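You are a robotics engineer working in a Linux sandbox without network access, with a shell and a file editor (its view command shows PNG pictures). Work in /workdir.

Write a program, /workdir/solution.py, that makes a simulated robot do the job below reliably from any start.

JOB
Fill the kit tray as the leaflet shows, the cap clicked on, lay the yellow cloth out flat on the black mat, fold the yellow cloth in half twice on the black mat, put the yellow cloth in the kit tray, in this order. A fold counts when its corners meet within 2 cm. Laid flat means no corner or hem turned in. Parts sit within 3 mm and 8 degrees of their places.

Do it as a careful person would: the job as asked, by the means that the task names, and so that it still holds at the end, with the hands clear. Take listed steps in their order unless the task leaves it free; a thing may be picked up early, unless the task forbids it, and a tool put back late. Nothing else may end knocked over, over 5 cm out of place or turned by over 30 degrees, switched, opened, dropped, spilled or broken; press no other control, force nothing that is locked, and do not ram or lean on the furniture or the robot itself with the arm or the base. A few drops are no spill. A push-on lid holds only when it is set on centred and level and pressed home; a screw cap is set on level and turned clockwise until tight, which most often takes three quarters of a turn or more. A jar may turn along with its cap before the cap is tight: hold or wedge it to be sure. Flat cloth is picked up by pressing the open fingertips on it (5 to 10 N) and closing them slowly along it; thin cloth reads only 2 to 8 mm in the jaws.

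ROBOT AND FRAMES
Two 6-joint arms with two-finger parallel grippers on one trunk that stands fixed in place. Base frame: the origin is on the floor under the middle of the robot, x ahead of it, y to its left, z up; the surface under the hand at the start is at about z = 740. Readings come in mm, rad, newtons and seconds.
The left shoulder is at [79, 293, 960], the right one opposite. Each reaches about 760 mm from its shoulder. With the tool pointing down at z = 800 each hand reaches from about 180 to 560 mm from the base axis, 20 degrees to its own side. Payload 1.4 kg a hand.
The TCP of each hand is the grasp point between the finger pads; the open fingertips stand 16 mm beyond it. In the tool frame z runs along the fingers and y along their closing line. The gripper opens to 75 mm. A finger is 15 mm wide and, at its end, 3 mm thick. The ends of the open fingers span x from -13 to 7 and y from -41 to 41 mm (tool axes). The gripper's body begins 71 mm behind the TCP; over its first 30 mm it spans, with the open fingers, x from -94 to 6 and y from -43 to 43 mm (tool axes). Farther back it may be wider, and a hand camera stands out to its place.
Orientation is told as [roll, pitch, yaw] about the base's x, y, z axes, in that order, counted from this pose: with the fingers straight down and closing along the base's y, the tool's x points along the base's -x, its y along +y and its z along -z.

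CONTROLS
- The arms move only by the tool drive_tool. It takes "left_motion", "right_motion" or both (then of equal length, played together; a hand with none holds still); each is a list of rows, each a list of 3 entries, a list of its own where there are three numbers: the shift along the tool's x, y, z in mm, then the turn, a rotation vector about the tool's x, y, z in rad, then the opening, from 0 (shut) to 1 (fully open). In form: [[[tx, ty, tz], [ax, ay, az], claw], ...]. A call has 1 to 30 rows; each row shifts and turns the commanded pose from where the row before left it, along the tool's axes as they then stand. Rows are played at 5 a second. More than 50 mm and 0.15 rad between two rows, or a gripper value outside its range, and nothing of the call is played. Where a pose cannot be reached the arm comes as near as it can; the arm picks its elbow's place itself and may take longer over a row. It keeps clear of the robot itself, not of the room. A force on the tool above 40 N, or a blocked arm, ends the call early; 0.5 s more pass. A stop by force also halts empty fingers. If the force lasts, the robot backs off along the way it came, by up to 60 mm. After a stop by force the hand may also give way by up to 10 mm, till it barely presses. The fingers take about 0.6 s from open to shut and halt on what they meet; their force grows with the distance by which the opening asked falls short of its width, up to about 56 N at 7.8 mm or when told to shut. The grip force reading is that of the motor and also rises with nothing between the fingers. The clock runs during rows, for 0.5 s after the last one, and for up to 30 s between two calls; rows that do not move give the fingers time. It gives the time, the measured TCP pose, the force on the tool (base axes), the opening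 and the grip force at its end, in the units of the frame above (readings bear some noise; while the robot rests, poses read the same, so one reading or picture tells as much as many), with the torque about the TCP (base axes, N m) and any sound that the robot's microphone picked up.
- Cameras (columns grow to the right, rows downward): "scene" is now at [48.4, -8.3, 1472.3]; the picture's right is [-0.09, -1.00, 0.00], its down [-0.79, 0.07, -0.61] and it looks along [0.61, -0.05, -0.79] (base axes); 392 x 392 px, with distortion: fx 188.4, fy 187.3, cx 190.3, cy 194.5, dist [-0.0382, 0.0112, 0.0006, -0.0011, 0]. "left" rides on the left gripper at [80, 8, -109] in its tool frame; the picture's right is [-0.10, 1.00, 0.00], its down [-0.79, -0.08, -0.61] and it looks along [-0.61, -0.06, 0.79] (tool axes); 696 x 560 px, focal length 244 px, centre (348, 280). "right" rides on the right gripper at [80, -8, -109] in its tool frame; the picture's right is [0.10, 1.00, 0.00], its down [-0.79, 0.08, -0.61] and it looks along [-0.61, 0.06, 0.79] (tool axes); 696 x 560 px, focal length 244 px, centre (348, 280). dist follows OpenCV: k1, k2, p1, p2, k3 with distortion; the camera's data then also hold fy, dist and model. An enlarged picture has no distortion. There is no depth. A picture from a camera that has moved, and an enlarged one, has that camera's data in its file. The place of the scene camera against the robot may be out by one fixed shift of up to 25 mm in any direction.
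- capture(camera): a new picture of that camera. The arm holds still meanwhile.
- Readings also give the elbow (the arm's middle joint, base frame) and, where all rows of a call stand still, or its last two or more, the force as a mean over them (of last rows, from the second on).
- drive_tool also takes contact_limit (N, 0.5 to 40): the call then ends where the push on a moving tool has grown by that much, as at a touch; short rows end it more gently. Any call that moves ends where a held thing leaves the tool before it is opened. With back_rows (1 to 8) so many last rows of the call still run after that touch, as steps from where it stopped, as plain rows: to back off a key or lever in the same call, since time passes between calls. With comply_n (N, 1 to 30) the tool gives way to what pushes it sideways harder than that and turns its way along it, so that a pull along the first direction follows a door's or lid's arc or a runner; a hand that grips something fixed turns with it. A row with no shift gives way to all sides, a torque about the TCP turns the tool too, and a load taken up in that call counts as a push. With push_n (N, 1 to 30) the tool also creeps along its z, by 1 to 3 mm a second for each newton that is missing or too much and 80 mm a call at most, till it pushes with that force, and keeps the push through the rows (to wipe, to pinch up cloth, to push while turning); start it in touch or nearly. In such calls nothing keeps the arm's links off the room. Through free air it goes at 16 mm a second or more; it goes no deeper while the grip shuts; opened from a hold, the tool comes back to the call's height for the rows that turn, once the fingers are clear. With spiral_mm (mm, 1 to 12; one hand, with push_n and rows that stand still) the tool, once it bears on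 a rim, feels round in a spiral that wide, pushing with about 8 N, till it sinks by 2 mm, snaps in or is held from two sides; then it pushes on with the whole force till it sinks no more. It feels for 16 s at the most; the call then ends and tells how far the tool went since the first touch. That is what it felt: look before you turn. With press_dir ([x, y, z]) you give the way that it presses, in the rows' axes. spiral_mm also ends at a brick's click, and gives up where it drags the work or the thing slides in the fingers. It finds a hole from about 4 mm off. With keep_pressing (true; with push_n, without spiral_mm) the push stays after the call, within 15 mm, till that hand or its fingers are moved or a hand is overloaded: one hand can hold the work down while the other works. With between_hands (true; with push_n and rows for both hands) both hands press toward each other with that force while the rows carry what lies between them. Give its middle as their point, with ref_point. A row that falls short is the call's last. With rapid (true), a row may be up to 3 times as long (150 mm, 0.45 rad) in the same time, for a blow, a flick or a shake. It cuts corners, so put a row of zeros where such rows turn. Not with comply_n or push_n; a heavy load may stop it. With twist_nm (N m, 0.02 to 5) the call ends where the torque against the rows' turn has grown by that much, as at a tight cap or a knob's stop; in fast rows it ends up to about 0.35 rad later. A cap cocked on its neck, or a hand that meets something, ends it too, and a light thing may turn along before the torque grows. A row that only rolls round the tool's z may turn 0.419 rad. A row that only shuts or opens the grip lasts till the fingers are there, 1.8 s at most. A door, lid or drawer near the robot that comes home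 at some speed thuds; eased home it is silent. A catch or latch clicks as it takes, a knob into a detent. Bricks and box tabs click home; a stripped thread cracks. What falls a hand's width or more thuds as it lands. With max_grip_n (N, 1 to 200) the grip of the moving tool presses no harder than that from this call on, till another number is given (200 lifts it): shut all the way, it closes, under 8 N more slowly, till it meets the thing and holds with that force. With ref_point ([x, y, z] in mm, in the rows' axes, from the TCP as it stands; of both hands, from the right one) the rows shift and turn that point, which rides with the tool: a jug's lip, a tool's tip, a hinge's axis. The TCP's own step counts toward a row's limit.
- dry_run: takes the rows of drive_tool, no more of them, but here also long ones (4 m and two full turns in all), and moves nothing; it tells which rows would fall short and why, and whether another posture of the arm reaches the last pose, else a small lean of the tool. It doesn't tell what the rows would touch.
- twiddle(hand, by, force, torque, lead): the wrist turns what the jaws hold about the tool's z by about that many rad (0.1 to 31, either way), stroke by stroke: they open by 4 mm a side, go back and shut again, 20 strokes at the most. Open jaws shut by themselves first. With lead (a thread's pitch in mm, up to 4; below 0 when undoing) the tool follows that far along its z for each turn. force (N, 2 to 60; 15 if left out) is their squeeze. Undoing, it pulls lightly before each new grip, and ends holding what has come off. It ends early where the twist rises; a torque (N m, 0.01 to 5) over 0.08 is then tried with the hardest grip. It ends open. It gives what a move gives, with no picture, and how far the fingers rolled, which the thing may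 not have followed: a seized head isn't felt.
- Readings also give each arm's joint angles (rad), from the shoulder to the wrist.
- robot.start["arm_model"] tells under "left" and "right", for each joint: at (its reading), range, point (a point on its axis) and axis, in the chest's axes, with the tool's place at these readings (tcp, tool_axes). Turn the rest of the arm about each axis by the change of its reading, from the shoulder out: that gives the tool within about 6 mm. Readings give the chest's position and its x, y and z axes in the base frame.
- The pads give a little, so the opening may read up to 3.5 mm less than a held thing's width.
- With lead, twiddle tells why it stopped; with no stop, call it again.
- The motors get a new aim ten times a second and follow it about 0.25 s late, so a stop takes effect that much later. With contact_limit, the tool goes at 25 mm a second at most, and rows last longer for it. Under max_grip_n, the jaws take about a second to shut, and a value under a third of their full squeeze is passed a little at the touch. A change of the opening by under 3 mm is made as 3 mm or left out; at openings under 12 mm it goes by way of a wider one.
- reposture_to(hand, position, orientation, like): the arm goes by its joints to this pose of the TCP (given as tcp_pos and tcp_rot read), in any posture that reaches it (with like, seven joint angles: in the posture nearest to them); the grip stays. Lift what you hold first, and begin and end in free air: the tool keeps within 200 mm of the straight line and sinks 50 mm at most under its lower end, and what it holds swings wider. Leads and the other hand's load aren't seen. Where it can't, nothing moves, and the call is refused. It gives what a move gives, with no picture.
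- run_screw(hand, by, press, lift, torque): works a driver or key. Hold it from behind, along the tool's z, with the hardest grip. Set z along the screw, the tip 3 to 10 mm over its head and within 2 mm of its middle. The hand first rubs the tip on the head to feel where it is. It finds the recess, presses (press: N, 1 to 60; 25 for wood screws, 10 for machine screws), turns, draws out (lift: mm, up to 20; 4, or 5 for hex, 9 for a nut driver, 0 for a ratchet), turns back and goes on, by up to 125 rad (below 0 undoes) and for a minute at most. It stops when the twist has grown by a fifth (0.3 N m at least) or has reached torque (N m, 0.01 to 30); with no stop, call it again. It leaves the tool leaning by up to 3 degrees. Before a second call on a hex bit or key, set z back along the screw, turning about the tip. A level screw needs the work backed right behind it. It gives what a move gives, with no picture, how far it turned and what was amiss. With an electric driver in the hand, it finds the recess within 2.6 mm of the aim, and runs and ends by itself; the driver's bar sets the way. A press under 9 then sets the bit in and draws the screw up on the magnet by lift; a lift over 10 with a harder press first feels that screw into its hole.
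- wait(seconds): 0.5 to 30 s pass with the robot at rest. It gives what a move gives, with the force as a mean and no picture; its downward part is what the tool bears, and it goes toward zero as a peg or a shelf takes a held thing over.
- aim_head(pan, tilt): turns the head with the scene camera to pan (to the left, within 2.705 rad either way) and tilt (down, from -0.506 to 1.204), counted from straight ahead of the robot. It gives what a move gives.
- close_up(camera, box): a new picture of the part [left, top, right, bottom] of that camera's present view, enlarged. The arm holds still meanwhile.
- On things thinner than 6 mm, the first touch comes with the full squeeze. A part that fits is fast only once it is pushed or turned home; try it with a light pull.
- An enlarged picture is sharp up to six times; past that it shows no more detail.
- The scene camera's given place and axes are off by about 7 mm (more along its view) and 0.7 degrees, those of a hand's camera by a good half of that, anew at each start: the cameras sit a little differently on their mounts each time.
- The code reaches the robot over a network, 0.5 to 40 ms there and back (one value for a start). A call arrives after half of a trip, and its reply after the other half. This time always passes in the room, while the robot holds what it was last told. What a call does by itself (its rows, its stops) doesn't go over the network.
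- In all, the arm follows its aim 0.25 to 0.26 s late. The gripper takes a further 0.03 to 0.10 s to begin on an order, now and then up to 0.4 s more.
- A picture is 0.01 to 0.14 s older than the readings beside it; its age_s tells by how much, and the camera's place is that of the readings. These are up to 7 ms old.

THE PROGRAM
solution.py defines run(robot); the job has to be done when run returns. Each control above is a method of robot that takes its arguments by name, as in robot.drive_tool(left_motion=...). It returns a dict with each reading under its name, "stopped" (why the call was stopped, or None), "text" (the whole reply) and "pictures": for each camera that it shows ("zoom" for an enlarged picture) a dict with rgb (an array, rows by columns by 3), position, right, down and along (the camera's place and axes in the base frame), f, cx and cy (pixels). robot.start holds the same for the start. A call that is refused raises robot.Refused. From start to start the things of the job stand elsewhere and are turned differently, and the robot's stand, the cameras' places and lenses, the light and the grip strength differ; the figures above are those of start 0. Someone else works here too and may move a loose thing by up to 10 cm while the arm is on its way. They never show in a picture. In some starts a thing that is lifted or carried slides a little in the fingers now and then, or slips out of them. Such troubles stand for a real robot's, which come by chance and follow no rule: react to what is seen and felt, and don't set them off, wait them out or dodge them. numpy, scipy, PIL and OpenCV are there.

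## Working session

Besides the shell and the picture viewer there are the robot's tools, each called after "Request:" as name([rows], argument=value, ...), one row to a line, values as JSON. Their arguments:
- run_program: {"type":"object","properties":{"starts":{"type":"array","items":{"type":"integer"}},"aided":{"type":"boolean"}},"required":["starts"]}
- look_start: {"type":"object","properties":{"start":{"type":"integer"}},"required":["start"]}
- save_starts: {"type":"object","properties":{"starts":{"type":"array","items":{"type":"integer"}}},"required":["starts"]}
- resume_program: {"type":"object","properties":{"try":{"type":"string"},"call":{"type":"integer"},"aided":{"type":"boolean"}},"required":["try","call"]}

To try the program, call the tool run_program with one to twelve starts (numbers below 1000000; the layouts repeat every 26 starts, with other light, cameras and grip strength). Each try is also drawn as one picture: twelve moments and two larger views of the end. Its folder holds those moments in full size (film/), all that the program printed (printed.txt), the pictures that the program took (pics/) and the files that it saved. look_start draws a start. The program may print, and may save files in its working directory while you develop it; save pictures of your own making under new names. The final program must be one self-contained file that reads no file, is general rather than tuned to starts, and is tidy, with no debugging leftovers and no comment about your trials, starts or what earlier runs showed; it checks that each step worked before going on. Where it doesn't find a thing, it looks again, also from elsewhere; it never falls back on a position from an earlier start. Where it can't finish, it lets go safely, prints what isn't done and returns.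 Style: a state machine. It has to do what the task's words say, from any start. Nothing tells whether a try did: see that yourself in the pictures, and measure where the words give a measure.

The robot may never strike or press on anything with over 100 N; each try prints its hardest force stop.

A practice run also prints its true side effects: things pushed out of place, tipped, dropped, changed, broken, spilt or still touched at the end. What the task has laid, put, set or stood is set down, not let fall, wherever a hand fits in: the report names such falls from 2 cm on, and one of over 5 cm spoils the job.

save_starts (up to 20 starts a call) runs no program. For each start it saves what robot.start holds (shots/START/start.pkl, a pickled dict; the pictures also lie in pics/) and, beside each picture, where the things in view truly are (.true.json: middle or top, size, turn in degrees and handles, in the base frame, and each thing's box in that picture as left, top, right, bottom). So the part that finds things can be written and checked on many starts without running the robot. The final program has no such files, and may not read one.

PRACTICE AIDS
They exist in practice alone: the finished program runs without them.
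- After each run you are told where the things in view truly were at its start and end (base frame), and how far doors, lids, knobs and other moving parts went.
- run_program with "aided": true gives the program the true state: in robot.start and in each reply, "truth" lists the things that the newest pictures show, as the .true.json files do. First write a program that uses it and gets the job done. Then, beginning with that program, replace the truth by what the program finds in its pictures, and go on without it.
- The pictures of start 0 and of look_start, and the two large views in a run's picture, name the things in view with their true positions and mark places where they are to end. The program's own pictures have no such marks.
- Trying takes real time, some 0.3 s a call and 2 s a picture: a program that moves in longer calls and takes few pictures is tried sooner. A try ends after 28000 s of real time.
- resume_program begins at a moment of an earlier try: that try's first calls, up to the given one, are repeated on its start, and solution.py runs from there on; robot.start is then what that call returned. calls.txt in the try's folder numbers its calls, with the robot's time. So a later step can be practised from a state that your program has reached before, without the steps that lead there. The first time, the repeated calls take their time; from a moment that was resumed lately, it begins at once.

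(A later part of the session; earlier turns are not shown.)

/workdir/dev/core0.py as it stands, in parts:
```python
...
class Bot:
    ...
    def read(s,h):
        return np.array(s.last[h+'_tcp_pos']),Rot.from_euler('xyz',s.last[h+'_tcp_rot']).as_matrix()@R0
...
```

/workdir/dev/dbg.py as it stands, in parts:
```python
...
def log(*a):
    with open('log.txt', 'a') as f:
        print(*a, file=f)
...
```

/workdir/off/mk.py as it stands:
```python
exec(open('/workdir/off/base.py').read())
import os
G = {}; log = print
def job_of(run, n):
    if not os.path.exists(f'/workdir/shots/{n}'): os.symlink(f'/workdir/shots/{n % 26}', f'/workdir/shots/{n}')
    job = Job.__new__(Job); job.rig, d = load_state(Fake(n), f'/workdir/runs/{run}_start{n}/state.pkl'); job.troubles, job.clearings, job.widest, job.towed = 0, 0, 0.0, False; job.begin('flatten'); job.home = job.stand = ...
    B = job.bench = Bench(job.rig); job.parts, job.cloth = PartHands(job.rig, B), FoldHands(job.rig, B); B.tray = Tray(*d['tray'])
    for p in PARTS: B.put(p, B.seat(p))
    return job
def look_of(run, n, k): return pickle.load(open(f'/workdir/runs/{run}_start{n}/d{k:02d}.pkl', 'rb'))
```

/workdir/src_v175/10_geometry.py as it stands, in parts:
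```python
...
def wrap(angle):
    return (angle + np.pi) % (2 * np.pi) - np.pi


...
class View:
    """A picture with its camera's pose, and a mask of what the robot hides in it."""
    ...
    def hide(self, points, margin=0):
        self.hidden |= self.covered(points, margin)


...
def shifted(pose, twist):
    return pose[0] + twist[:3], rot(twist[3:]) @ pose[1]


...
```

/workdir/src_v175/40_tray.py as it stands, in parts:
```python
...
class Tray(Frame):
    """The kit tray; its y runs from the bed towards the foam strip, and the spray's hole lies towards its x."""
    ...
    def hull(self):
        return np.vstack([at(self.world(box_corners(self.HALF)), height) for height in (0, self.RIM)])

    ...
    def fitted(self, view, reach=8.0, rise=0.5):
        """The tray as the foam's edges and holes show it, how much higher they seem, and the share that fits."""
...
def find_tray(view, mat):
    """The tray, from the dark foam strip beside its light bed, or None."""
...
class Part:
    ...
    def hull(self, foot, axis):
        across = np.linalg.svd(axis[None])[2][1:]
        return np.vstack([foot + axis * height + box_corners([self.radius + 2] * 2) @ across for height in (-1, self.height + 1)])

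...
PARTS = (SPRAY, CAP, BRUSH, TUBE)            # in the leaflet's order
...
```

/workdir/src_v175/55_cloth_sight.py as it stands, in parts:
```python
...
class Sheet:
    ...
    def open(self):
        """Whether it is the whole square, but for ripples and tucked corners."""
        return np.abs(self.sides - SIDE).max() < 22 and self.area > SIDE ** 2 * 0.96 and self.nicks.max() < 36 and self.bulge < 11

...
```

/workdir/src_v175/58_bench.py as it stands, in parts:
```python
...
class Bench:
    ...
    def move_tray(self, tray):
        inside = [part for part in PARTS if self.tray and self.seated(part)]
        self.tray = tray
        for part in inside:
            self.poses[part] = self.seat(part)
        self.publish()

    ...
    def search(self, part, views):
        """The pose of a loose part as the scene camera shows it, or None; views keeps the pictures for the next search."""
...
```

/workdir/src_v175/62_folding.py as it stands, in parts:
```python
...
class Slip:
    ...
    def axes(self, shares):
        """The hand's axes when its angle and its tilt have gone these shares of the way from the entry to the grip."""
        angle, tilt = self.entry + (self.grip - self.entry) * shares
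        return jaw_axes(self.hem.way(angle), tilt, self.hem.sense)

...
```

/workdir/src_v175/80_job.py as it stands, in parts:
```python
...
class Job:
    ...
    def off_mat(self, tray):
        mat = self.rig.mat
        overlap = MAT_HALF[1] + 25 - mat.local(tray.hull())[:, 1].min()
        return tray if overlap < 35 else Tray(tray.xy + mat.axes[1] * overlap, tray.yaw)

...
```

```bash
cd /workdir; sed -n '/^def level_contour/,$p' src/10_geometry.py | head -80; cat > /tmp/a.py <<'E'
exec(open('/workdir/off/mk.py').read())
job=job_of(175,181); rig=job.rig; B=job.bench
print(open('runs/175_start181/pics/622_zoom.json').read()[:600])
E
python3 /tmp/a.py; sed -n '/def scene_view/,/def hand_view/p' src/30_rig.py
```

```text
def level_contour(xy, outward, height=0.0):
    """Points, tangents and outward directions of a contour that lies level."""
    return at(xy, height), at(left_of(outward), -TABLE_Z), at(outward, -TABLE_Z)


def find_steps(image, pixels, normals, reach, accept):
    """Where the image steps most along each normal; accept(inner, outer) tells how much a rise of each channel counts."""
    span = 6
    offsets = np.arange(-reach - span / 2, reach + span / 2 + 0.1, 0.5)
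    profile = np.atleast_3d(sample(image, pixels[:, None] + offsets[:, None] * normals[:, None]))
    inner, outer = profile[:, :-2 * span], profile[:, 2 * span:]
    slope = ndimage.gaussian_filter1d(profile, 1.5, axis=1, order=1)[:, span:-span]
    slope = np.sum(slope * accept(inner, outer), -1) / (1 + (offsets[span:-span] / (1.5 * reach)) ** 2)
    best = slope.argmax(1)
    rows = np.arange(len(best))
    window = profile[rows[:, None], best[:, None] + np.arange(2 * span + 1)]
    rise = window[:, -1:] - window[:, :1] + 1e-6
    below = np.clip(np.sum((window[:, -1:] - window) * rise, -1) / np.sum(rise ** 2, -1), 0, 1).sum(1) - 0.5
    return pixels + (offsets[best] + 0.5 * below)[:, None] * normals, slope[rows, best] > 0


def dark_to_light(inner, outer):
    return (inner < 0.68 * outer) & (outer - inner > 20) & (inner < 115)


def robust_fit(misfit, start, sigma, scale, steps=3, noise=1.0):
    """Gauss-Newton fit with Cauchy weights and a prior round zero; also gives the data's information."""
    x, sigma = np.array(start, float), np.asarray(sigma, float)
    information = np.zeros((len(x), len(x)))
    for _ in range(steps):
        error = misfit(x)
        slope = np.array([(misfit(x + d) - error) / d.sum() for d in np.diag(sigma * 1e-3)]).T
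        weighted = slope.T / (1 + (error / scale) ** 2) / noise ** 2
        information = weighted @ slope
        x -= np.linalg.solve(information + np.diag(sigma ** -2.0), weighted @ error + x / sigma ** 2)
    return x, information


def shifted(pose, twist):
    return pose[0] + twist[:3], rot(twist[3:]) @ pose[1]


def twist_between(start, end):
    return np.r_[end[0] - start[0], cv2.Rodrigues(end[1] @ start[1].T)[0].ravel()]


def fit_to_mat(view, mat, slack, guess=None):
    """The camera pose in which the mat's edges fit the picture, its information, and how well they fit."""
    points, tangents, outward = level_contour(*polygon_samples(mat.world(box_corners(MAT_HALF)), 50))
    pose = (view.position, view.axes)
    twist = np.zeros(6) if guess is None else guess
    sigma = np.r_[[300.0] * 3, [1.0] * 3] * slack
    reach = slack * view.f * 1.5
    while True:
        reach = max(reach, 2.5)
        pixels, normals = pixel_normals(view, points, tangents, outward, shifted(pose, twist))
        hits, good = find_steps(view.gray, pixels, normals, reach, dark_to_light)
        good &= view.sees(pixels, 4) & view.sees(hits, 4)

        def misfit(x):
            return np.sum((view.project(points[good], shifted(pose, x)) - hits[good]) * normals[good], -1)

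        twist, information = robust_fit(misfit, twist, sigma, reach / 7, noise=0.5)
        if reach <= 2.5:
            fitting = np.zeros(len(points), bool)
            fitting[good] = np.abs(misfit(twist)) < 0.7
            return shifted(pose, twist), information, fitting.reshape(4, -1).sum(1)
        reach /= 2


def fit_contour(view, image, contour, sigma, reach, accept):
    """The values x, near zero, for which contour(x) lies where the image rises outwards, and the share that fits.

    The search begins reach mm to either side of the contour."""
    x = np.zeros(len(sigma))
    scale = view.f / norm(contour(x)[0].mean(0) - view.position)
    reach, finest = reach * scale, max(2.0, 0.8 * scale)
    while True:
        reach = max(reach, finest)
        pixels, normals = pixel_normals(view, *contour(x))
{"position": [31.6, -25.6, 1459.5], "right": [-0.313, -0.9498, 0.0], "down": [-0.8301, 0.2735, -0.4859], "along": [0.4615, -0.1521, -0.874], "f": 1215.0, "cx": 482.8, "cy": 418.1, "age_s": 0.049}
    def scene_view(self, points=None):
        """An undistorted picture of the scene camera, enlarged round these points."""
        whole = View(self.scene)
        size = np.array(whole.gray.shape[::-1])
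        box = np.r_[0, 0, size]
        if points is not None:
            pixels = whole.project(points, shifted((whole.position, whole.axes), self.scene_error))
            half = np.clip(np.ptp(pixels, axis=0).max() / 2 + 2, size.min() / 12, size.min() / 2)
            middle = np.clip((pixels.min(0) + pixels.max(0)) / 2, half, size - half)
            box = np.r_[middle - half, middle + half]
        view = View(self.robot.close_up(camera="scene", box=[int(round(v)) for v in box])["pictures"]["zoom"])
        view.position, view.axes = shifted((view.position, view.axes), self.scene_error)
        for arm in self.arms:
            for hull in arm.hulls():
                view.hide(hull)
        view.hide(self.shelf(12))
        return view

    def shelf(self, margin=0):
        """Corners of the beam that carries the two arms."""
        shift = np.mean([arm.error[12:15] for arm in self.arms], 0)
        top = self.left.point[0, 2] - 20
        return shift + np.array(list(itertools.product([-120, BEAM_FRONT + margin], [-420, 420], [top - 60, top])))

    def locate_mat(self):
        """Find the mat with the scene camera and calibrate that camera on it."""
        for spot in ([430, 0], [430, 250], [430, -250]):
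            self.aim_head(spot)
            self.mat = find_mat(self.scene_view(at(Frame(spot, 0).world(box_corners([330, 560])))))
            if self.mat is None:
                continue
            self.aim_head(self.mat.world([80, 60]))
            view = self.scene_view(at(self.mat.world(box_corners(MAT_HALF + 50))))
            camera, _, counts = fit_to_mat(view, self.mat, 0.02)
            if np.sum(counts >= 10) >= 3:
                self.scene_error = twist_between((view.position, view.axes), camera)
                return
        raise Trouble("the black mat was not found")

    def survey_poses(self, arm, count, seed):
        """Joint readings, as unlike as can be, from which the hand's camera sees much of the mat."""
        generator = np.random.default_rng(seed)
        outline = at(polygon_samples(self.mat.world(box_corners(MAT_HALF)), 8)[0])
        candidates = []
        for _ in range(4000):
            xy = arm.base + generator.uniform(230, 620) * towards(
                heading(self.mat.xy - arm.base) + generator.uniform(-0.9, 0.9))
            yaw = heading(xy - arm.base) + generator.uniform(-1.4, 1.4)
            pose = (at(xy, generator.uniform(150, 300)),
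                    hand_axes(yaw, generator.uniform(-0.3, 0.8)) @ rot([generator.uniform(-0.45, 0.45), 0, 0]))
            position, axes = arm.camera(pose)
            local = (outline - position) @ axes
            u, v = (local[:, :2] / np.maximum(local[:, 2:], 1)).T
            seen = (np.abs(u) < 1.25) & (v > -1.0) & (v < np.where(np.abs(u) < 0.6, 0.0, 0.3))
            hand = arm.outline(pose)
            if (seen.reshape(4, -1).sum(1).min() < 3 or seen.sum() < 22 or hand[:, 2].min() < TABLE_Z + 130
                    or hand[:, 0].min() < 190 or self.mat.local(hand)[:, 0].max() > 300):
                continue
            q = arm.reach(pose, 0.15)
            if q is not None:
                candidates.append((q, arm.camera_slope(q)[1] / arm.PLAY[:, None]))
            if len(candidates) >= 90:
                break
        normal, chosen = np.linalg.inv(arm.doubt), []
        while candidates and len(chosen) < count:
            gains = [np.linalg.slogdet(normal + slope.T @ slope)[1] for _, slope in candidates]
            q, slope = candidates.pop(int(np.argmax(gains)))
            normal = normal + slope.T @ slope
            chosen.append(q)
        return chosen

    def locate_fingers(self, arm):
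        """Learn how the camera sits on the hand from the fingertips, held up before the room's walls."""
        brightest = 0
        for swing, wrist in itertools.product((0.0, 0.4, -0.5, -1.0), (0.2, -0.3)):
            self.swing({arm: np.array([swing, -0.3, 1.9, wrist, 1.57, 0.0])}, claws={arm: 1.0})
            view = self.hand_view(arm, [248, 190, 448, 350])
            brightest = np.maximum(brightest, view.gray)
            arm.tip_rays = fingertip_rays(brightest, view, arm.tip_directions(np.zeros(6)))
            if arm.tip_rays is not None:
                return arm.refit()

    def calibrate(self, arm):
        """Look at the mat from several postures until they agree on the arm's errors."""
        views = []
        for seed in range(3):
            poses = self.survey_poses(arm, 7, seed)
            while poses:
                self.swing({arm: poses.pop(int(np.argmin([np.abs(q - arm.aim).max() for q in poses])))})
                views.append(self.hand_view(arm))
            for slack in (0.08, 0.05, 0.02, 0.01):
                self.learn_from(arm, views, slack)
            if arm.agreeing() >= 6:
                return views
        raise Trouble(f"the {arm.name} camera does not show the mat")


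def fingertip_rays(gray, view, expected):
    """Directions, in the camera's axes, of the two fingertips where they stand before a light ground."""
    gray = cv2.GaussianBlur(gray, (0, 0), 1.0)
    dark, light = np.percentile(gray[-len(gray) // 5:], 10), np.percentile(gray, 75)
    shade = np.clip((gray - dark) / (light - dark) * 2.5 - 0.4, 0, 1)
    size = int(0.04 * view.f)
    half = size // 2
    v, u = np.mgrid[-5 * size:5 * size + 1, -3 * size:3 * size + 1]
    rays = []
    for side, ray in zip((-1, 1), expected):
        # A fingertip is the point of a long dark wedge that leans inwards.
        across, near = u * side, np.maximum(np.abs(u), np.abs(v)) <= size
        finger = (v > 2) & (across > 0.05 * v - 3) & (across < 0.5 * v)
        ground = near & ((v < -3) | (across < -0.3 * v - size / 3) | (across > v + size / 3))
        kernel = ground / ground.sum() - finger / finger.sum() - (finger & near) / (finger & near).sum()
        score = cv2.filter2D(shade, -1, kernel.astype(np.float32))
        score[:, np.abs((np.arange(gray.shape[1]) - view.centre[0]) / view.f - ray[0]) > 0.1] = 0
        score[:size] = score[-size:] = 0
        row, column = np.unravel_index(score.argmax(), score.shape)
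        if score[row, column] < 0.75:
            return None
        patch = shade[row - half:row + half, column - half:column + half] < 0.5
        labels = ndimage.label(patch)[0]
        rows, columns = np.nonzero(patch & (labels == labels[-1, half + side * half // 4]))
        if len(rows) == 0 or rows.min() == 0:
            return None
        point = rows < rows.min() + 0.008 * view.f
        tip = np.array([column + columns[point].mean(), row + rows.min() - 0.5]) - half
        rays.append((tip - view.centre) / view.f)
    spread = np.abs(np.diff(rays - expected, axis=0))
    return np.array(rays) if (spread < [0.14, 0.03]).all() else None
```

```bash
cd /workdir; sed -n '/^def fit_contour/,/^def /p' src/10_geometry.py | tail -14; cat > /tmp/a.py <<'E'
exec(open('/workdir/off/mk.py').read())
job=job_of(175,181); rig=job.rig; B=job.bench
def V(k):
    d=json.load(open(f'runs/175_start181/pics/{k}_zoom.json')); d['rgb']=cv2.imread(f'runs/175_start181/pics/{k}_zoom.png')[...,::-1]
    v=View(d); v.position,v.axes=shifted((v.position,v.axes),rig.scene_error); return v
stand=job.off_mat(Tray(B.tray.xy-rig.mat.axes[0]*30,B.tray.yaw+0.8)); B.move_tray(stand)
v=V(622)
t,_,sh=stand.fitted(v); print('no hide',(t.xy-stand.xy).round(1),t.yaw-stand.yaw,sh)
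for p in PARTS: v.hide(p.hull(*B.poses[p]))
t,_,sh=stand.fitted(v); print('hide',(t.xy-stand.xy).round(1),t.yaw-stand.yaw,sh)
t,_,sh=stand.fitted(v,16); print('hide16',(t.xy-stand.xy).round(1),t.yaw-stand.yaw,sh)
r=find_tray(V(623),rig.mat); print('find',(r.xy-stand.xy).round(1),wrap(r.yaw-stand.yaw))
E
python3 /tmp/a.py
```

```text
        hits, good = find_steps(image, pixels, normals, reach, accept)
        seen = view.sees(pixels, 4)
        good &= seen & view.sees(hits, 4)

        def misfit(values):
            return np.sum((view.project(contour(values)[0][good]) - hits[good]) * normals[good], -1)

        x = robust_fit(misfit, x, sigma, reach / 5, noise=finest / 2)[0]
        if reach <= finest:
            return x, np.sum(np.abs(misfit(x)) < finest / 2) / max(seen.sum(), len(seen) / 3)
        reach /= 2


def find_mat(view):
no hide [-4.8 -0.2] -0.02693903254464214 0.2536231884057971
hide [-6.1  1.2] -0.012748036217635317 0.345679012345679
hide16 [ -4.3 -10.9] -0.027574503371532888 0.6153846153846154
find [   2.8 -189.6] 3.1097271351263682
```

```bash
cd /workdir; grep -v "stands\|peek" runs/175_start180/log.txt | sed -n 1,34p | cut -c1-170; sed -n '/    def lift/,/^    def [a-z]*(self, \*/p' src/30_rig.py | head -30; grep -n "def " src/30_rig.py src/20_arm.py | cut -c1-150
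```

```text
STATE calibrate 0.0 0 0
STATE survey 69.3 4 62
STATE fetch_tray 70.0 5 67
fetch [   0. -240.]
spray set_down right tilt 0.3 [382. -50. 740.]
   sight spray [-0.3 -0.7  0.1]
   gap 30.8 miss [1.4 2.1 2. ]
   in hand [2.1 0.2 0.2] [-0.  0.  0.] [np.float64(0.82), np.float64(0.62)]
STATE survey 95.8 7 87
STATE fetch_tray 100.6 7 94
fetch [   0. -240.]
cap set_down right tilt 0.3 [ 310. -120.  740.]
   sight cap [ 0.2 -0.   0.2]
   gap 24.1 miss [3.1 3.4 2.2]
   in hand [-1.   0.2  0.8] [-0.   0.8  0. ] [np.float64(1.0), np.float64(0.61)]
STATE survey 125.7 9 116
STATE fetch_tray 129.9 9 124
fetch [   0. -240.]
brush set_down right tilt 0.3 [ 377. -333.  740.]
   sight brush [0.1 0.8 0.1]
   gap 19.7 miss [2.9 1.  0.6]
   in hand [-0.4  0.1 -1.5] [-0.  -1.4  0. ] [np.float64(1.0), np.float64(1.0)]
STATE survey 151.5 10 144
STATE fetch_tray 154.3 11 150
fetch [   0. -240.]
   tray seen [-4.7  0.4] 0.6
   wall 2.7 [-0.4  1.2 -2.8]
STATE survey 180.6 11 178
STATE fill 185.2 12 186
spray insert right tilt 0.6 [ 636. -135.  744.]
   sight spray [1.7 3.7 0.2]
   gap 29.7 miss [4.5 3.2 2. ]
   in hand [ 2.1 -0.  11.3] [  0.  -11.1  -0. ] [np.float64(0.19), np.float64(0.73)]
   hole [-0.6 -2.5] 1.8 0.49
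    def lift(self, arm, rise):
        """Raise a hand straight up, as long as it reaches that."""
        return self.play({arm: [self.raised(arm, arm.aim, height) for height in np.linspace(0, rise, int(rise / 6) + 2)[1:]]})

    def route(self, arm, end, step, gap):
        """A path by the joints on which the hand and its load keep clear of what stands about."""
        best = (-np.inf, None)
        for first, last in sorted(itertools.product((0, 50, 100, 160), repeat=2), key=sum):
            stops = [arm.aim, self.raised(arm, arm.aim, first), self.raised(arm, end, last), end]
            path = [q for a, b in zip(stops, stops[1:]) if a is not b for q in self.swing_path(arm, a, b, step)] or [end]
            dense = np.linspace([arm.aim] + path[:-1], path, 4).swapaxes(0, 1).reshape(-1, 6)
            positions, axes = map(np.array, zip(*(arm.true_chain(q)[:2] for q in dense)))
            gaps = self.clearance(positions, axes, gap=gap, load=arm.load)
            from_ends = [gaps[i] - 4 + 0.15 * norm(positions - positions[i]) for i in (0, -1)]
            spare = (gaps - np.minimum(np.min(from_ends, 0), 22)).min()
            if spare > best[0]:
                best = (spare, path)
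            if spare >= 0:
                break
        return best[1]

    def in_turns(self, left, right):
        """The two arms' paths, with pauses where they would come too near each other; None if there is no way."""
        balls = [[arm.balls(*arm.true_chain(q)[:2]) for q in path] for arm, path in zip(self.arms, (left, right))]
        gaps = np.array([[ball_gap(a, b) for b in balls[1]] for a in balls[0]])
        least = min(20.0, gaps[0, 0] - 3, gaps[-1, -1] - 3)
        ways = {(0, 0): []}
        for i, j in zip(*np.nonzero(gaps >= least)):
            before = [ways[cell] for cell in ((i - 1, j), (i, j - 1), (i - 1, j - 1)) if cell in ways]
            if before:
src/30_rig.py:7:    def __init__(self, robot):
src/30_rig.py:18:    def varied(self, costs):
src/30_rig.py:22:    def other(self, arm):
src/30_rig.py:25:    def heard(self, reply):
src/30_rig.py:32:    def play(self, paths, claws=None, **options):
src/30_rig.py:51:    def sync(self, *arms):
src/30_rig.py:68:    def joint_path(arm, poses):
src/30_rig.py:77:    def move(self, goals, step=20.0, claws=None, **options):
src/30_rig.py:90:    def line(self, arm, *poses, step=20.0, claw=None, **options):
src/30_rig.py:93:    def shift(self, arm, offset, **options):
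src/30_rig.py:97:    def grip(self, claws, rows=4, **options):
src/30_rig.py:100:    def settle(self, *arms, within=2.0):
src/30_rig.py:109:    def swing_path(self, arm, start, end, step):
src/30_rig.py:126:    def raised(arm, q, rise):
src/30_rig.py:133:    def lift(self, arm, rise):
src/30_rig.py:137:    def route(self, arm, end, step, gap):
src/30_rig.py:154:    def in_turns(self, left, right):
src/30_rig.py:167:    def swing(self, goals, step=34.0, claws=None):
src/30_rig.py:181:    def park(self, *arms):
src/30_rig.py:191:    def edge_away(self, arm):
src/30_rig.py:200:    def clearance(self, positions, axes, ignore=(), skim=0.0, gap=None, load=()):
src/30_rig.py:215:    def allows(self, arm, positions, axes, room=0.12, clear=12.0, **options):
src/30_rig.py:221:    def hand_view(self, arm, box=None):
src/30_rig.py:232:    def hand_zoom(self, arm, points, margin=6):
src/30_rig.py:241:    def peek(self, points, enlarged=False):
src/30_rig.py:262:    def learn_from(self, arm, views, slack):
src/30_rig.py:274:    def aim_head(self, xy):
src/30_rig.py:279:    def scene_view(self, points=None):
src/30_rig.py:297:    def shelf(self, margin=0):
src/30_rig.py:303:    def locate_mat(self):
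src/30_rig.py:318:    def survey_poses(self, arm, count, seed):
src/30_rig.py:350:    def locate_fingers(self, arm):
src/30_rig.py:361:    def calibrate(self, arm):
src/30_rig.py:376:def fingertip_rays(gray, view, expected):
src/20_arm.py:20:    def __init__(self, name, start):
src/20_arm.py:45:    def rest_here(self):
src/20_arm.py:50:    def relax(self):
src/20_arm.py:54:    def nudge(self, turns):
src/20_arm.py:61:    def row_to(self, q, claw):
src/20_arm.py:71:    def give(self, q, force):
src/20_arm.py:76:    def measure_links(self):
src/20_arm.py:85:    def update(self, reply):
src/20_arm.py:93:    def chain(self, q):
src/20_arm.py:103:    def levers(self, q):
src/20_arm.py:108:    def true_chain(self, q):
src/20_arm.py:116:    def solve(self, pose, q, chain):
src/20_arm.py:132:    def link_angles(self, position, tool):
src/20_arm.py:152:    def rough_joints(self, position, tool):
src/20_arm.py:165:    def reach(self, pose, margin=0.06):
src/20_arm.py:173:    def room(self, q):
src/20_arm.py:179:    def pose(self):
src/20_arm.py:183:    def goal(self):
src/20_arm.py:188:    def camera_mount(self):
src/20_arm.py:191:    def camera(self, pose):
src/20_arm.py:195:    def place(self, view):
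src/20_arm.py:200:    def joints_in(self, view):
src/20_arm.py:205:    def camera_slope(self, q):
src/20_arm.py:214:    def note(self, q, camera, information):
src/20_arm.py:218:    def agreeing(self):
src/20_arm.py:223:    def refit(self):
src/20_arm.py:242:    def tip_directions(self, twist):
src/20_arm.py:248:    def tip_misfit(self, twist):
src/20_arm.py:251:    def fingers(self, gap):
src/20_arm.py:258:    def outline(self, pose, gap=FULL_GAP):
src/20_arm.py:263:    def hulls(self):
src/20_arm.py:275:    def hand_balls(cls, gap):
src/20_arm.py:280:    def balls(self, positions, axes, gap=None):
src/20_arm.py:299:def ball_gap(first, second):
```

```bash
cd /workdir; grep -v "stands\|peek" runs/175_start180/log.txt | sed -n 35,46p | cut -c1-170; grep -n "" runs/175_start180/spy.txt | awk '$2>205 && $2<260' | cut -c1-170 | head -30; sed -n 32,108p src/30_rig.py; sed -n 126,132p src/30_rig.py
```

```text
TROUBLE the right hand cannot reach [ 646. -132.  835.]
STATE survey 207.6 12 205
STATE clear 333.0 16 301
   clear [501.86 -69.03] True
STATE survey 349.3 16 323
TROUBLE the spray is not in view
STATE survey 482.7 19 421
STATE clear 605.5 22 530
   clear [516.68 -49.35] True
STATE survey 624.1 22 569
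TROUBLE the spray is not in view
STATE survey 738.5 24 666
165:165 207.6 drive_tool {'right_motion': 15} stopped in row 5 (right hand): the held thing left the tool; the commanded pose is now the measured one stopped in row 5 (ri
166:166 208.3 reposture_to {'hand': 'right', 'position': [556.199605917429, -93.69968361119822, 866.0010183692353], 'orientation': [0.06700295542177759, -0.55900023117158
167:167 214.2 drive_tool {'left_motion': 26, 'right_motion': 26}   [[151.2, 503.5, 1008.7], 75.0, [0.0, -0.5, 1.1], [151.4, -502.5, 1006.6], 0.0, [0.6, -2.7, 1.1]]
182:182 221.9 drive_tool {'right_motion': 30}   [[594.8, -166.7, 1006.6], 0.0, [-10.9, -5.5, -4.1]]
183:183 224.7 drive_tool {'right_motion': 11}   [[507.6, 160.6, 988.5], 0.0, [-6.0, -9.9, -2.4]]
185:185 231.4 drive_tool {'right_motion': 30}   [[327.5, -519.5, 1012.7], 0.0, [4.2, -1.8, 3.3]]
186:186 234.2 drive_tool {'right_motion': 11}   [[151.1, -501.9, 1006.6], 0.0, [2.5, -3.3, 2.1]]
187:187 240.8 drive_tool {'right_motion': 30}   [[483.2, -93.1, 977.6], 0.0, [-0.5, 0.4, -0.2]]
188:188 242.6 drive_tool {'right_motion': 6}   [[417.6, 70.8, 957.6], 0.0, [-5.6, -9.2, -2.3]]
190:190 249.3 drive_tool {'right_motion': 30}   [[234.4, -504.5, 1010.3], 0.0, [3.0, -1.9, 1.8]]
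191:191 251.1 drive_tool {'right_motion': 6}   [[150.3, -502.7, 1007.5], 0.0, [0.9, -3.2, 2.7]]
192:192 254.5 drive_tool {'right_motion': 14}   [[399.5, -270.8, 874.4], 0.0, [-4.2, -0.2, 0.4]]
194:194 257.9 drive_tool {'right_motion': 14}   [[153.0, -503.7, 1006.9], 0.0, [3.7, -3.3, 2.1]]
    def play(self, paths, claws=None, **options):
        """Drive along paths of joint readings of equal length; True if the call ran to its end."""
        count = len(next(iter(paths.values())))
        for first in range(0, count, 30):
            motions = {}
            for arm, path in paths.items():
                claw = np.broadcast_to((claws or {}).get(arm, arm.claw), count)
                motions[arm.name + "_motion"] = [arm.row_to(*row) for row in list(zip(path, claw))[first:first + 30]]
            reply = self.heard(self.robot.drive_tool(**motions, **options))
            short = "out of reach" in reply["text"]
            if reply["stopped"] or short or "push_n" in options or "comply_n" in options:
                for arm in paths:
                    arm.rest_here()
            if short:
                self.sync(*paths)
            if reply["stopped"] or short:
                return False
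        return True

    def sync(self, *arms):
        """In free air, give the robot an absolute aim so that its commanded pose is known again."""
        for arm in arms:
            if arm.in_step:
                continue
            position, axes = arm.chain(arm.aim)[:2]
            angles = Rotation.from_matrix(axes @ TOOL_DOWN).as_euler("xyz")
            like = np.zeros(7)
            like[arm.joints] = arm.aim
            try:
                self.heard(self.robot.reposture_to(hand=arm.name, position=position.tolist(),
                                                   orientation=angles.tolist(), like=like.tolist()))
            except self.robot.Refused:
                continue
            arm.command, arm.lead, arm.in_step = (position, axes), np.zeros(6), not self.reply["stopped"]

    @staticmethod
    def joint_path(arm, poses):
        path = []
        for pose in poses:
            q = arm.reach(pose, -0.02)
            if q is None:
                raise Trouble(f"the {arm.name} hand cannot reach {np.round(pose[0])}")
            path.append(q)
        return path

    def move(self, goals, step=20.0, claws=None, **options):
        """Move hands in straight lines through their lists of poses, in step with each other."""
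        poses = {arm: [] for arm in goals}
        starts = {arm: arm.goal for arm in goals}
        for ends in zip(*goals.values()):
            twists = {arm: twist_between(starts[arm], end) for arm, end in zip(goals, ends)}
            count = max(max(norm(t[:3]) / step, norm(t[3:]) / min(0.105, step / 150)) for t in twists.values())
            count = max(int(np.ceil(count)), 1)
            for arm, end in zip(goals, ends):
                poses[arm] += [shifted(starts[arm], twists[arm] * (i + 1) / count) for i in range(count)]
                starts[arm] = end
        return self.play({arm: self.joint_path(arm, poses[arm]) for arm in goals}, claws, **options)

    def line(self, arm, *poses, step=20.0, claw=None, **options):
        return self.move({arm: poses}, step, None if claw is None else {arm: claw}, **options)

    def shift(self, arm, offset, **options):
        position, axes = arm.goal
        return self.line(arm, (position + offset, axes), **options)

    def grip(self, claws, rows=4, **options):
        return self.play({arm: [arm.aim] * rows for arm in claws}, claws, **options)

    def settle(self, *arms, within=2.0):
        """Lead the joints on until friction no longer keeps the hands off their aims."""
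        for _ in range(4):
            off = [arm for arm in arms if norm(arm.pose[0] - arm.goal[0]) > within]
            for arm in off:
                arm.lead = arm.lead + np.clip(arm.aim - arm.q, -0.02, 0.02)
            if not off or not self.play({arm: [arm.aim] for arm in off}):
                return

    def raised(arm, q, rise):
        """Joint readings with the hand higher by rise, and drawn in as far as that takes."""
        position, axes = arm.true_chain(q)[:2]
        inward = np.r_[unit(arm.base - position[:2]), 0]
        lifted = (arm.reach((position + UP * rise + inward * pull, axes), 0.0) for pull in np.arange(0, 2 * rise, 15))
        return next((found for found in lifted if found is not None), q)
```

```bash
cd /workdir; sed -n 154,165p runs/175_start180/spy.txt | cut -c1-60,100-330 | cut -c1-260; sed -n 130,250p src/40_tray.py
```

```text
154 187.0 drive_tool {'left_motion': 1}   [[149.8, 503.9, 10
155 191.9 drive_tool {'right_motion': 21}   [[339.0, -88.5, 
156 None close_up {'camera': 'right', 'box': [225, 113, 456,
157 193.6 drive_tool {'right_motion': 5}   [[367.4, -65.2, 7
158 194.5 drive_tool {'right_motion': 2}   [[373.7, -60.4, 7
159 197.5 drive_tool {'right_motion': 7, 'max_grip_n': 30}  2.3, 1.2]]
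160 199.3 drive_tool {'right_motion': 4}   [[372.1, -61.9, 8
161 203.3 drive_tool {'right_motion': 16}   [[636.5, -149.6,
162 None close_up {'camera': 'right', 'box': [201, 142, 485,
163 None close_up {'camera': 'right', 'box': [163, 0, 696, 4
164 205.0 drive_tool {'right_motion': 5}   [[634.5, -149.4, 
165 207.6 drive_tool {'right_motion': 15} stopped in row 5 (ol; the commanded pose is now the measured one stopped in row 5 (right hand): the held thing left the tool; the commanded pose is now the measured one [[556.2, -93.7, 866.0], 0.0, [-0.4, -0.3, -0.7]]

    def hull(self, foot, axis):
        across = np.linalg.svd(axis[None])[2][1:]
        return np.vstack([foot + axis * height + box_corners([self.radius + 2] * 2) @ across for height in (-1, self.height + 1)])

    def balls(self, foot, axis):
        heights = np.linspace(self.radius - 4, self.height - self.radius + 4, 4)
        return np.c_[foot + axis * heights[:, None], np.full(4, self.radius + 2)]

    def obstacle(self, foot, axis):
        middle, length = foot + axis * self.height / 2, self.height / 2 * norm(axis[:2])
        top = max(foot[2], foot[2] + axis[2] * self.height) + self.radius * norm(axis[:2])
        return Frame(middle[:2], heading(axis)), np.array([max(length, self.radius), self.radius]), top - TABLE_Z

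    def scores(self, view, feet, axes):
        """How well the picture shows the part at each of these poses, from 0 to 1."""
        low, high = self.bands[0]
        probes = [(grid(np.r_[np.concatenate([np.linspace(a + 3, b - 3, 4) for a, b in self.bands])], [-0.45, 0, 0.45]), 0, 1),
                  (grid(np.linspace(low + 5, high - 5, 3), [-1, 1]), 5, -0.6), (grid([low - 7, high + 7], [-0.3, 0.3]), 0, -0.6)]
        image, total = np.clip(self.tone(view) * 2.5 - 0.6, 0, 1).astype(np.float32), 0
        for (heights, shares), out, weight in probes:
            pixels = view.project(self.surface(view.position, feet, axes, heights, shares, out)[0])
            total = total + weight * (sample(image, pixels) * view.sees(pixels)).mean(-1)
        return total

    def guesses(self, view):
        """Poses, standing and lying, that put the first band on the pixels of the part's colour."""
        pixels = np.argwhere((self.tone(view) > 0.5) & (view.hidden == 0))[:, ::-1]
        pixels, middle = pixels[::len(pixels) // 1500 + 1], np.mean(self.bands[0])
        standing = view.on_table(pixels, middle)
        standing = at(standing + unit(standing - view.position[:2]) * self.radius)
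        axes = at(towards(np.arange(24) * np.pi / 12), -TABLE_Z)
        lying = at(view.on_table(pixels[::2], self.radius), self.radius)[:, None] - axes * middle
        return (np.vstack([standing, lying.reshape(-1, 3)]),
                np.vstack([0 * standing + UP, np.broadcast_to(axes, lying.shape).reshape(-1, 3)]))

    def fit(self, view, pose, sigma, reach):
        """The pose to which the part's contour leads; pose(x) gives the foot and the axis. Also the share that fits."""
        x, share = fit_contour(view, -self.tone(view), lambda x: self.contour(view.position, *pose(x)), sigma, reach, self.is_edge)
        return pose(x), share

    @staticmethod
    def is_edge(inner, outer):
        return (inner < -0.35) & (outer > 0.7 * inner)

    def find(self, view, allowed):
        """The part's pose on the bench, where allowed(xy) is true, or None."""
        feet, axes = self.guesses(view)
        feet, axes = feet[allowed(feet[:, :2])], axes[allowed(feet[:, :2])]
        if len(feet) == 0:
            return None
        scores = self.scores(view, feet, axes) - 0.05 * (axes[:, 2] < 0.5)
        fits = []
        for choice in (axes[:, 2] > 0.5, axes[:, 2] < 0.5):
            best = np.argmax(np.where(choice, scores, -1))
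            if choice[best] and scores[best] > max(self.LIKELY, scores.max() - 0.2):
                foot, axis = feet[best], axes[best]
                pose, share = self.fit(view, lambda x: (foot + x[:3], rot_z(x[3]) @ axis), [6, 6, 0.5, 0.2], 5)
                fits.append((share + 0.1 * axis[2], pose))
        share, pose = max(fits, key=lambda fit: fit[0], default=(0, None))
        return pose if share > 0.28 else None


class WhitePart(Part):
    """A plain white cylinder, known by its outline alone."""

    LIKELY = 0.78

    def __init__(self, name, radius, height):
        super().__init__(name, radius, height, None, None)

    def tone(self, view):
        """Brightness, and how much redder than the greenish bench."""
        gray, rgb = (cv2.GaussianBlur(image, (0, 0), max(0.5, view.f / size)) for image, size in ((view.gray, 700), (view.rgb, 500)))
        return np.dstack([np.log(gray + 5), 5 * (rgb[..., 0] - rgb[..., 1]) / (gray + 40)])

    def outline(self, eye, feet, axes, count):
        """Points and outward directions round the end that faces the eye, along the sides and round the far end."""
        near = np.sum((eye - feet) * axes, -1)[..., None, None] > self.height / 2
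        sides, normals = self.surface(eye, feet, axes, np.zeros(3), np.array([0.0, 1.0, -1.0]))
        front, axes = normals[..., :1, :], axes[..., None, :]
        angles = np.r_[np.linspace(-np.pi, np.pi, 2 * count, endpoint=False), np.linspace(-1, 1, count // 2)][:, None]
        rings = np.cos(angles) * front + np.sin(angles) * np.cross(axes, front)
        heights = self.height * np.where(np.arange(len(angles))[:, None] < 2 * count, near, ~near)
        steps = np.repeat(np.linspace(3, self.height - 3, count // 2), 2)[:, None]
        pick = [1, 2] * (count // 2)
        points = [feet[..., None, :] + axes * heights + rings * (self.radius - 0.2), sides[..., pick, :] + axes * steps]
        return np.concatenate(points, -2), np.concatenate([rings, normals[..., pick, :]], -2)

    def contour(self, eye, foot, axis):
        points, outward = self.outline(eye, foot, axis, 16)
        return points, np.where(np.arange(len(points))[:, None] < 40, np.cross(axis, outward), axis), outward

    @staticmethod
    def is_edge(inner, outer):
        return unit(outer - inner) * (norm(outer - inner) > 0.03)[..., None]

    def guesses(self, view):
        light = (view.gray > 0.5 * np.percentile(view.gray, 90)) & (np.ptp(view.balanced, axis=-1) < 0.3 * view.gray)
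        pixels = np.argwhere(light & (view.hidden == 0))[:, ::-1]
        tops = at(np.unique(np.rint(view.on_table(pixels, self.height) / 1.5), axis=0) * 1.5, self.height)
        inner, outer = (sample(self.tone(view), view.project(tops[:, None] + at(towards(np.arange(10) * np.pi / 5) * radius, -TABLE_Z)))
                        for radius in (self.radius - 2.5, self.radius + 2.5))
        disc = np.clip(norm(inner - outer) / 0.05, 0, 1).mean(1) - 3 * norm(inner.std(1))
        feet = at(tops[np.argsort(-disc)[:1500]])
        return feet, 0 * feet + UP

    def scores(self, view, feet, axes):
        points, outward = self.outline(view.position, feet, axes, 8)
        pixels = [view.project(points + outward * step) for step in (-2.0, 2.0)]
        inner, outer = (sample(self.tone(view), values) for values in pixels)
        edges = np.clip(norm(np.maximum(inner - outer, [0.5, 0] * (outer - inner))) / 0.06, 0, 1) * view.sees(pixels[0])
        return edges.mean(1) - 2 * norm(inner[:, :16].std(1))


SPRAY = Part("spray", 16.0, 87.0, blueness, [(0.0, 27.5), (55.7, 63.0)])
TUBE = Part("tube", 13.0, 66.0, greenness, [(0.0, 55.5)])
BRUSH = Part("brush", 10.2, 72.0, redness, [(0.0, 42.7)])
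CAP = WhitePart("cap", 12.4, 26.0)
PARTS = (SPRAY, CAP, BRUSH, TUBE)            # in the leaflet's order
CAP_SEAT, COLLAR = 66.5, 75.5               # heights on the spray: of the cap's rim when it is on, and of the collar's top
```

```bash
cd /workdir; cat > off/chain.py <<'E'
import glob,re,sys
for d in sorted(glob.glob('/workdir/runs/*_start*')):
    r=int(d.split('/')[-1].split('_')[0])
    if r<int(sys.argv[1]): continue
    try: L=open(d+'/log.txt').read().split('\n')
    except: continue
    out=[];st=''
    for l in L:
        if l.startswith('STATE'): st=l.split()[1]; 
        w=l.split()
        if not w: continue
        m=re.search(r'pairs \[(.*?)\]',l)
        if st=='quarter' and w[0] in('down','out'): out.append(w[0]+' '+w[-1])
        if st=='pack' and w[0]=='slip' and 'max' in l: out.append('grip '+w[-1])
        if st=='pack' and w[0] in('over','down') and m: out.append(w[0]+' '+m.group(1).split(',')[-1].strip())
        if st=='pack' and w[0]=='truth' and m: out.append('pad '+m.group(1).split(',')[-1].strip())
        if st=='inspect' and w[0]=='truth' and m: out.append('FINAL '+m.group(1).split(',')[-1].strip()+' |')
    if out: print(d.split('/')[-1],', '.join(out))
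E
python3 off/chain.py 166; grep -A4 "   over" runs/175_start179/log.txt runs/175_start172/log.txt runs/175_start178/log.txt -h | cut -c1-150 | grep -v "^STATE\|^--\|stands"
```

```text
166_start52 down 16, out 13, pad 13, pad 16, grip 21, over 23, down 23, FINAL 22 |
167_start53 down 17, out 16, pad 16, pad 19, grip 22, pad 15, grip 13, pad 13, pad 17, grip 24, pad 21, pad 21, grip 21, pad 20
169_start43 down 16, out 9, pad 9, pad 11, grip 18, over 18, down 19, FINAL 10 |
170_start41 down 32, out 36, pad 36, pad 37, grip 42, over 41, down 41, FINAL 40 |
170_start98 down 29, out 27, pad 27, pad 27, grip 26, over 26, down 26, FINAL 26 |
173_start111 down 43, out 42, pad 42, pad 45, grip 32, over 35, down 35, FINAL 32 |
173_start114 down 22, out 25, pad 25, pad 24, grip 31, over 31, down 35, FINAL 32 |
173_start121 down 18, out 15, pad 15, pad 12, grip 11, over 10, down 11, FINAL 12 |
173_start124 down 15, out 15, pad 15, pad 15, grip 14, over 13, down 14, FINAL 19 |
173_start127 down 50, out 54, pad 54, pad 52, grip 60, over 53, down 58, FINAL 52 |
173_start128 down 18, out 19, pad 19, pad 22, grip 28, over 26, down 27, FINAL 22 |
174_start112 down 19, out 10, pad 10, pad 11, grip 18, over 17, down 18, FINAL 7 |
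174_start131 down 21, out 20, pad 20, pad 21, grip 35, over 145, down 104, FINAL 117 |
174_start133 down 28, out 17, pad 17, pad 15, grip 22, over 19, down 21, FINAL 17 |
174_start137 down 27, out 20, pad 20, pad 19, grip 13, pad 21, grip 14, over 15, down 15, FINAL 18 |
174_start140 down 16, out 13, pad 13, pad 11, grip 16, over 15, down 15, FINAL 13 |
174_start147 down 13, out 18, pad 18, pad 16, grip 11, over 10, down 10, FINAL 11 |
174_start150 down 17, out 12, pad 12, pad 9, grip 53, over 67, down 45, FINAL 51 |
175_start158 down 20, out 19, pad 19, pad 19, grip 18, pad 20, grip 21, over 20, down 19, FINAL 13 |
175_start160 down 18, out 17, pad 17, pad 17, grip 20, over 20, down 20, FINAL 11 |
175_start161 down 37, out 44, pad 44
175_start171 down 13, out 10, pad 10, pad 12, grip 23, over 22, down 23, FINAL 7 |
175_start172 down 31, out 23, pad 23, pad 24, grip 31, over 30, down 29, FINAL 26 |
175_start175 down 18, out 30, pad 30
175_start178 down 19, out 24, pad 24, pad 22, grip 20, over 21, down 21, FINAL 28 |
175_start179 down 27, out 10, pad 10, pad 8, grip 11, over 11, down 10, FINAL 26 |
175_start181 down 63, out 72, pad 72
   over [[109, 273, 167], [109, 276, 167], [113, 273, 168], [108, 272, 177]] top 201.0 open 0.13 pairs [3, 4, 5, 10, 10, 11]
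   down [[168, 227, 27], [168, 230, 28], [172, 227, 29], [167, 225, 37]] top 62.0 open 0.23 pairs [3, 4, 5, 10, 10, 10]
   over [[125, 279, 187], [107, 277, 203], [124, 285, 179], [117, 278, 191]] top 217.0 open 0.14 pairs [9, 10, 15, 16, 24, 30]
   down [[184, 235, 29], [167, 232, 44], [182, 240, 21], [175, 232, 33]] top 59.0 open 0.23 pairs [10, 10, 14, 16, 23, 29]
   over [[128, 289, 178], [120, 289, 187], [114, 288, 187], [113, 287, 192]] top 221.0 open 0.13 pairs [5, 6, 9, 12, 17, 21]
   down [[190, 242, 18], [183, 243, 28], [176, 242, 28], [175, 241, 32]] top 64.0 open 0.21 pairs [4, 7, 9, 12, 17, 21]
```

```bash
cd /workdir; cat > off/outs.py <<'E'
import glob,re,sys,numpy as np
np.set_printoptions(linewidth=200,suppress=True)
rows=[]
for d in sorted(glob.glob('/workdir/runs/*_start*')):
    r=int(d.split('/')[-1].split('_')[0])
    if r<int(sys.argv[1]): continue
    try: L=open(d+'/log.txt').read().split('\n')
    except: continue
    st='';rec={}
    for l in L:
        w=l.split()
        if not w: continue
        if w[0]=='STATE': st=w[1]
        if w[0]=='halve': rec={'arm':w[-3][0]}
        if w[0]=='far': rec['seen']=np.array(re.findall(r'-?\d+\.?\d*',l),float)
        if st in('quarter','halve') and w[0] in('slip','down','out','laid') and 'near' in l:
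            v=np.array([eval(x) for x in re.findall(r'\[.*?\]',l)]); rec[w[0]]=v
            if w[0]=='out':
                s=rec['slip'];dn=rec['down']
                f=lambda a:'%4d%4d'%tuple(np.round(a[:2]))
                print(d.split('/')[-1].replace('_start','/').ljust(8),rec['arm'],'|near diff',f(v[1]-v[0]),'|far diff',f(v[3]-v[2]),'|offset',f(v[:2].mean(0)-v[2:4].mean(0)),'|far moved',f(v[2:4].mean(0)-s[2:4].mean(0)),'|far err',f(s[2:4].mean(0)[:2]-rec.get('seen',np.zeros(2))),'|in jaw',f(s[:2].mean(0)-s[4]),'|vs tip',f(v[:2].mean(0)-dn[4]),'|tip err',f(dn[4][:2]-rec.get('seen',np.zeros(2))),'|',w[-1])
E
python3 off/outs.py 169
```

```text
169/43   l |near diff    7  -7 |far diff    2   1 |offset    2   3 |far moved    2  -1 |far err   -4   8 |in jaw  -26  30 |vs tip   26  36 |tip err  -26 -25 | 9
170/41   r |near diff  -16   8 |far diff    7 -18 |offset   -8  15 |far moved   -5  -1 |far err    8  -6 |in jaw  -17  30 |vs tip   21  32 |tip err  -26 -24 | 36
170/98   r |near diff   -6  10 |far diff   16  15 |offset   11  10 |far moved   -2  -1 |far err   -9   2 |in jaw  -28  25 |vs tip   26  34 |tip err  -26 -24 | 27
173/111  r |near diff   -7   9 |far diff   16  32 |offset    6  20 |far moved   -2  -3 |far err   -8  -9 |in jaw  -26  28 |vs tip   22  34 |tip err  -26 -26 | 42
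173/114  r |near diff    4  -7 |far diff    3  22 |offset   -2  10 |far moved    1  -2 |far err    0  -2 |in jaw  -25  28 |vs tip   24  34 |tip err  -25 -27 | 25
173/121  l |near diff   -7   3 |far diff    3  -1 |offset   10  -2 |far moved    3   0 |far err   -8   8 |in jaw  -26  26 |vs tip   30  32 |tip err  -25 -26 | 15
173/124  r |near diff    9  -5 |far diff    5  -4 |offset    8   4 |far moved    2  -1 |far err   -2   7 |in jaw  -28  33 |vs tip   36  34 |tip err  -27 -25 | 15
173/127  r |near diff   28 -42 |far diff   25  -7 |offset   10 -16 |far moved    4  -2 |far err  -16   8 |in jaw  -23  18 |vs tip   25  17 |tip err  -27 -26 | 54
173/128  r |near diff   14 -12 |far diff    2  -1 |offset   -1   4 |far moved    0  -1 |far err    6   0 |in jaw  -23  30 |vs tip   30  28 |tip err  -26 -25 | 19
174/112  r |near diff   -5   9 |far diff    0   1 |offset    6   1 |far moved    0  -1 |far err   -4   5 |in jaw  -30  28 |vs tip   32  34 |tip err  -30 -30 | 10
174/131  l |near diff   -5   5 |far diff    4   0 |offset  -14 -10 |far moved    0  -2 |far err   -2   0 |in jaw  -16  16 |vs tip   16  18 |tip err  -31 -29 | 20
174/133  r |near diff  -11  10 |far diff   -2  -1 |offset    0  -4 |far moved   -4   2 |far err    0   2 |in jaw  -20  32 |vs tip   26  28 |tip err  -30 -28 | 17
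174/137  r |near diff    1   4 |far diff    4   3 |offset   14  -2 |far moved  -12   2 |far err   -2   4 |in jaw  -30  24 |vs tip   30  32 |tip err  -30 -28 | 20
174/140  r |near diff   -7   7 |far diff    5  -1 |offset    4  -3 |far moved   -2   1 |far err   -3   8 |in jaw  -26  24 |vs tip   28  34 |tip err  -30 -28 | 13
174/147  l |near diff   -7   7 |far diff    2  -2 |offset    8  -8 |far moved   -3   0 |far err   -2   5 |in jaw  -28  28 |vs tip   34  28 |tip err  -30 -31 | 18
174/150  r |near diff    8  -7 |far diff    2  -2 |offset   -2   4 |far moved    3  -3 |far err   -2   4 |in jaw  -24  32 |vs tip   29  32 |tip err  -30 -27 | 12
175/158  l |near diff   11 -12 |far diff    2  -4 |offset   -6  -4 |far moved    1  -2 |far err    0   4 |in jaw  -22  26 |vs tip   26  27 |tip err  -31 -29 | 19
175/160  l |near diff    3  -6 |far diff   13 -10 |offset    2   7 |far moved   -2   2 |far err   -7  -2 |in jaw  -20  29 |vs tip   24  36 |tip err  -30 -29 | 17
175/161  r |near diff   22 -22 |far diff   16  -5 |offset   16 -14 |far moved   -4   2 |far err   -8   5 |in jaw  -32  27 |vs tip   34  23 |tip err  -30 -29 | 44
175/171  r |near diff   -2   7 |far diff    5   2 |offset    0   4 |far moved    0   0 |far err   -2   3 |in jaw  -22  32 |vs tip   27  38 |tip err  -30 -29 | 10
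175/172  r |near diff   19 -10 |far diff    8 -11 |offset    2  -4 |far moved    2   0 |far err   -4   2 |in jaw  -22  28 |vs tip   28  25 |tip err  -28 -28 | 23
175/175  r |near diff   18 -15 |far diff    7 -11 |offset   10  -8 |far moved   -6   6 |far err   -4  -3 |in jaw  -24  31 |vs tip   31  24 |tip err  -31 -29 | 30
175/178  r |near diff   -8   7 |far diff    2  -1 |offset   16  -8 |far moved   -6  -1 |far err   -1   8 |in jaw  -29  29 |vs tip   39  28 |tip err  -30 -29 | 24
175/179  r |near diff   -6   5 |far diff    4   4 |offset    5   0 |far moved   -1   0 |far err   -5   5 |in jaw  -32  17 |vs tip   28  34 |tip err  -29 -28 | 10
175/181  r |near diff   27 -40 |far diff   30 -22 |offset   22 -21 |far moved    0  -2 |far err  -16   5 |in jaw  -26  15 |vs tip   36  10 |tip err  -31 -29 | 72
```

```bash
cd /workdir; cat > off/stages.py <<'E'
import glob,re,sys,numpy as np
for d in sorted(glob.glob('/workdir/runs/*_start*')):
    r=int(d.split('/')[-1].split('_')[0])
    if r<int(sys.argv[1]): continue
    try: L=open(d+'/log.txt').read().split('\n')
    except: continue
    st='';rec={};fl=[]
    for l in L:
        w=l.split()
        if not w: continue
        if w[0]=='STATE': st=w[1]
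        if w[0]=='halve': rec={'arm':w[-3][0]}; fl=[]
        if w[0]=='flaps': fl.append('/'.join(str(round(float(x))) for x in re.findall(r'\d+\.\d*',l.split('gap')[0])))
        if w[0]=='hang': rec['hang']=np.array(eval(l[l.index('['):l.rindex(']')+1]))
        if st in('quarter','halve') and w[0] in('slip','down','out','laid','swivel','pinned') and 'near' in l:
            v=np.array([eval(x) for x in re.findall(r'\[.*?\]',l)]); rec[w[0]]=v
            if w[0]=='out':
                # top layer minus bottom layer
                s=rec['slip']; k=int(s[1,2]>s[0,2]); g=lambda n:'%4d%4d'%tuple((rec[n][k]-rec[n][1-k])[:2])
                print(d.split('/')[-1].replace('_start','/').ljust(8),rec['arm'],' '.join(fl).ljust(16),'laid',g('laid'),'|swivel',g('swivel'),'|slip',g('slip'),'z',s[k,2],s[1-k,2],'|down',g('down'),'|out',g('out'),'|',w[-1])
E
python3 off/stages.py 169
```

```text
169/43   l                  laid   -1   3 |swivel   -1   2 |slip   -3   1 z 7 3 |down    4 -14 |out    7  -7 | 9Traceback (most recent call last):
  File "/workdir/off/stages.py", line 14, in <module>
    if w[0]=='hang': rec['hang']=np.array(eval(l[l.index('['):l.rindex(']')+1]))
                                          ~~~~^^^^^^^^^^^^^^^^^^^^^^^^^^^^^^^^^
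  File "<string>", line 1
    [[-32, -269, 43], [25, -196, 128], [31, -210, 331], [51, -157, 166]] top 362.0 open 0.12 pairs [60, 126, 174, 186, 204, 301]
                                                                         ^^^
SyntaxError: invalid syntax
```

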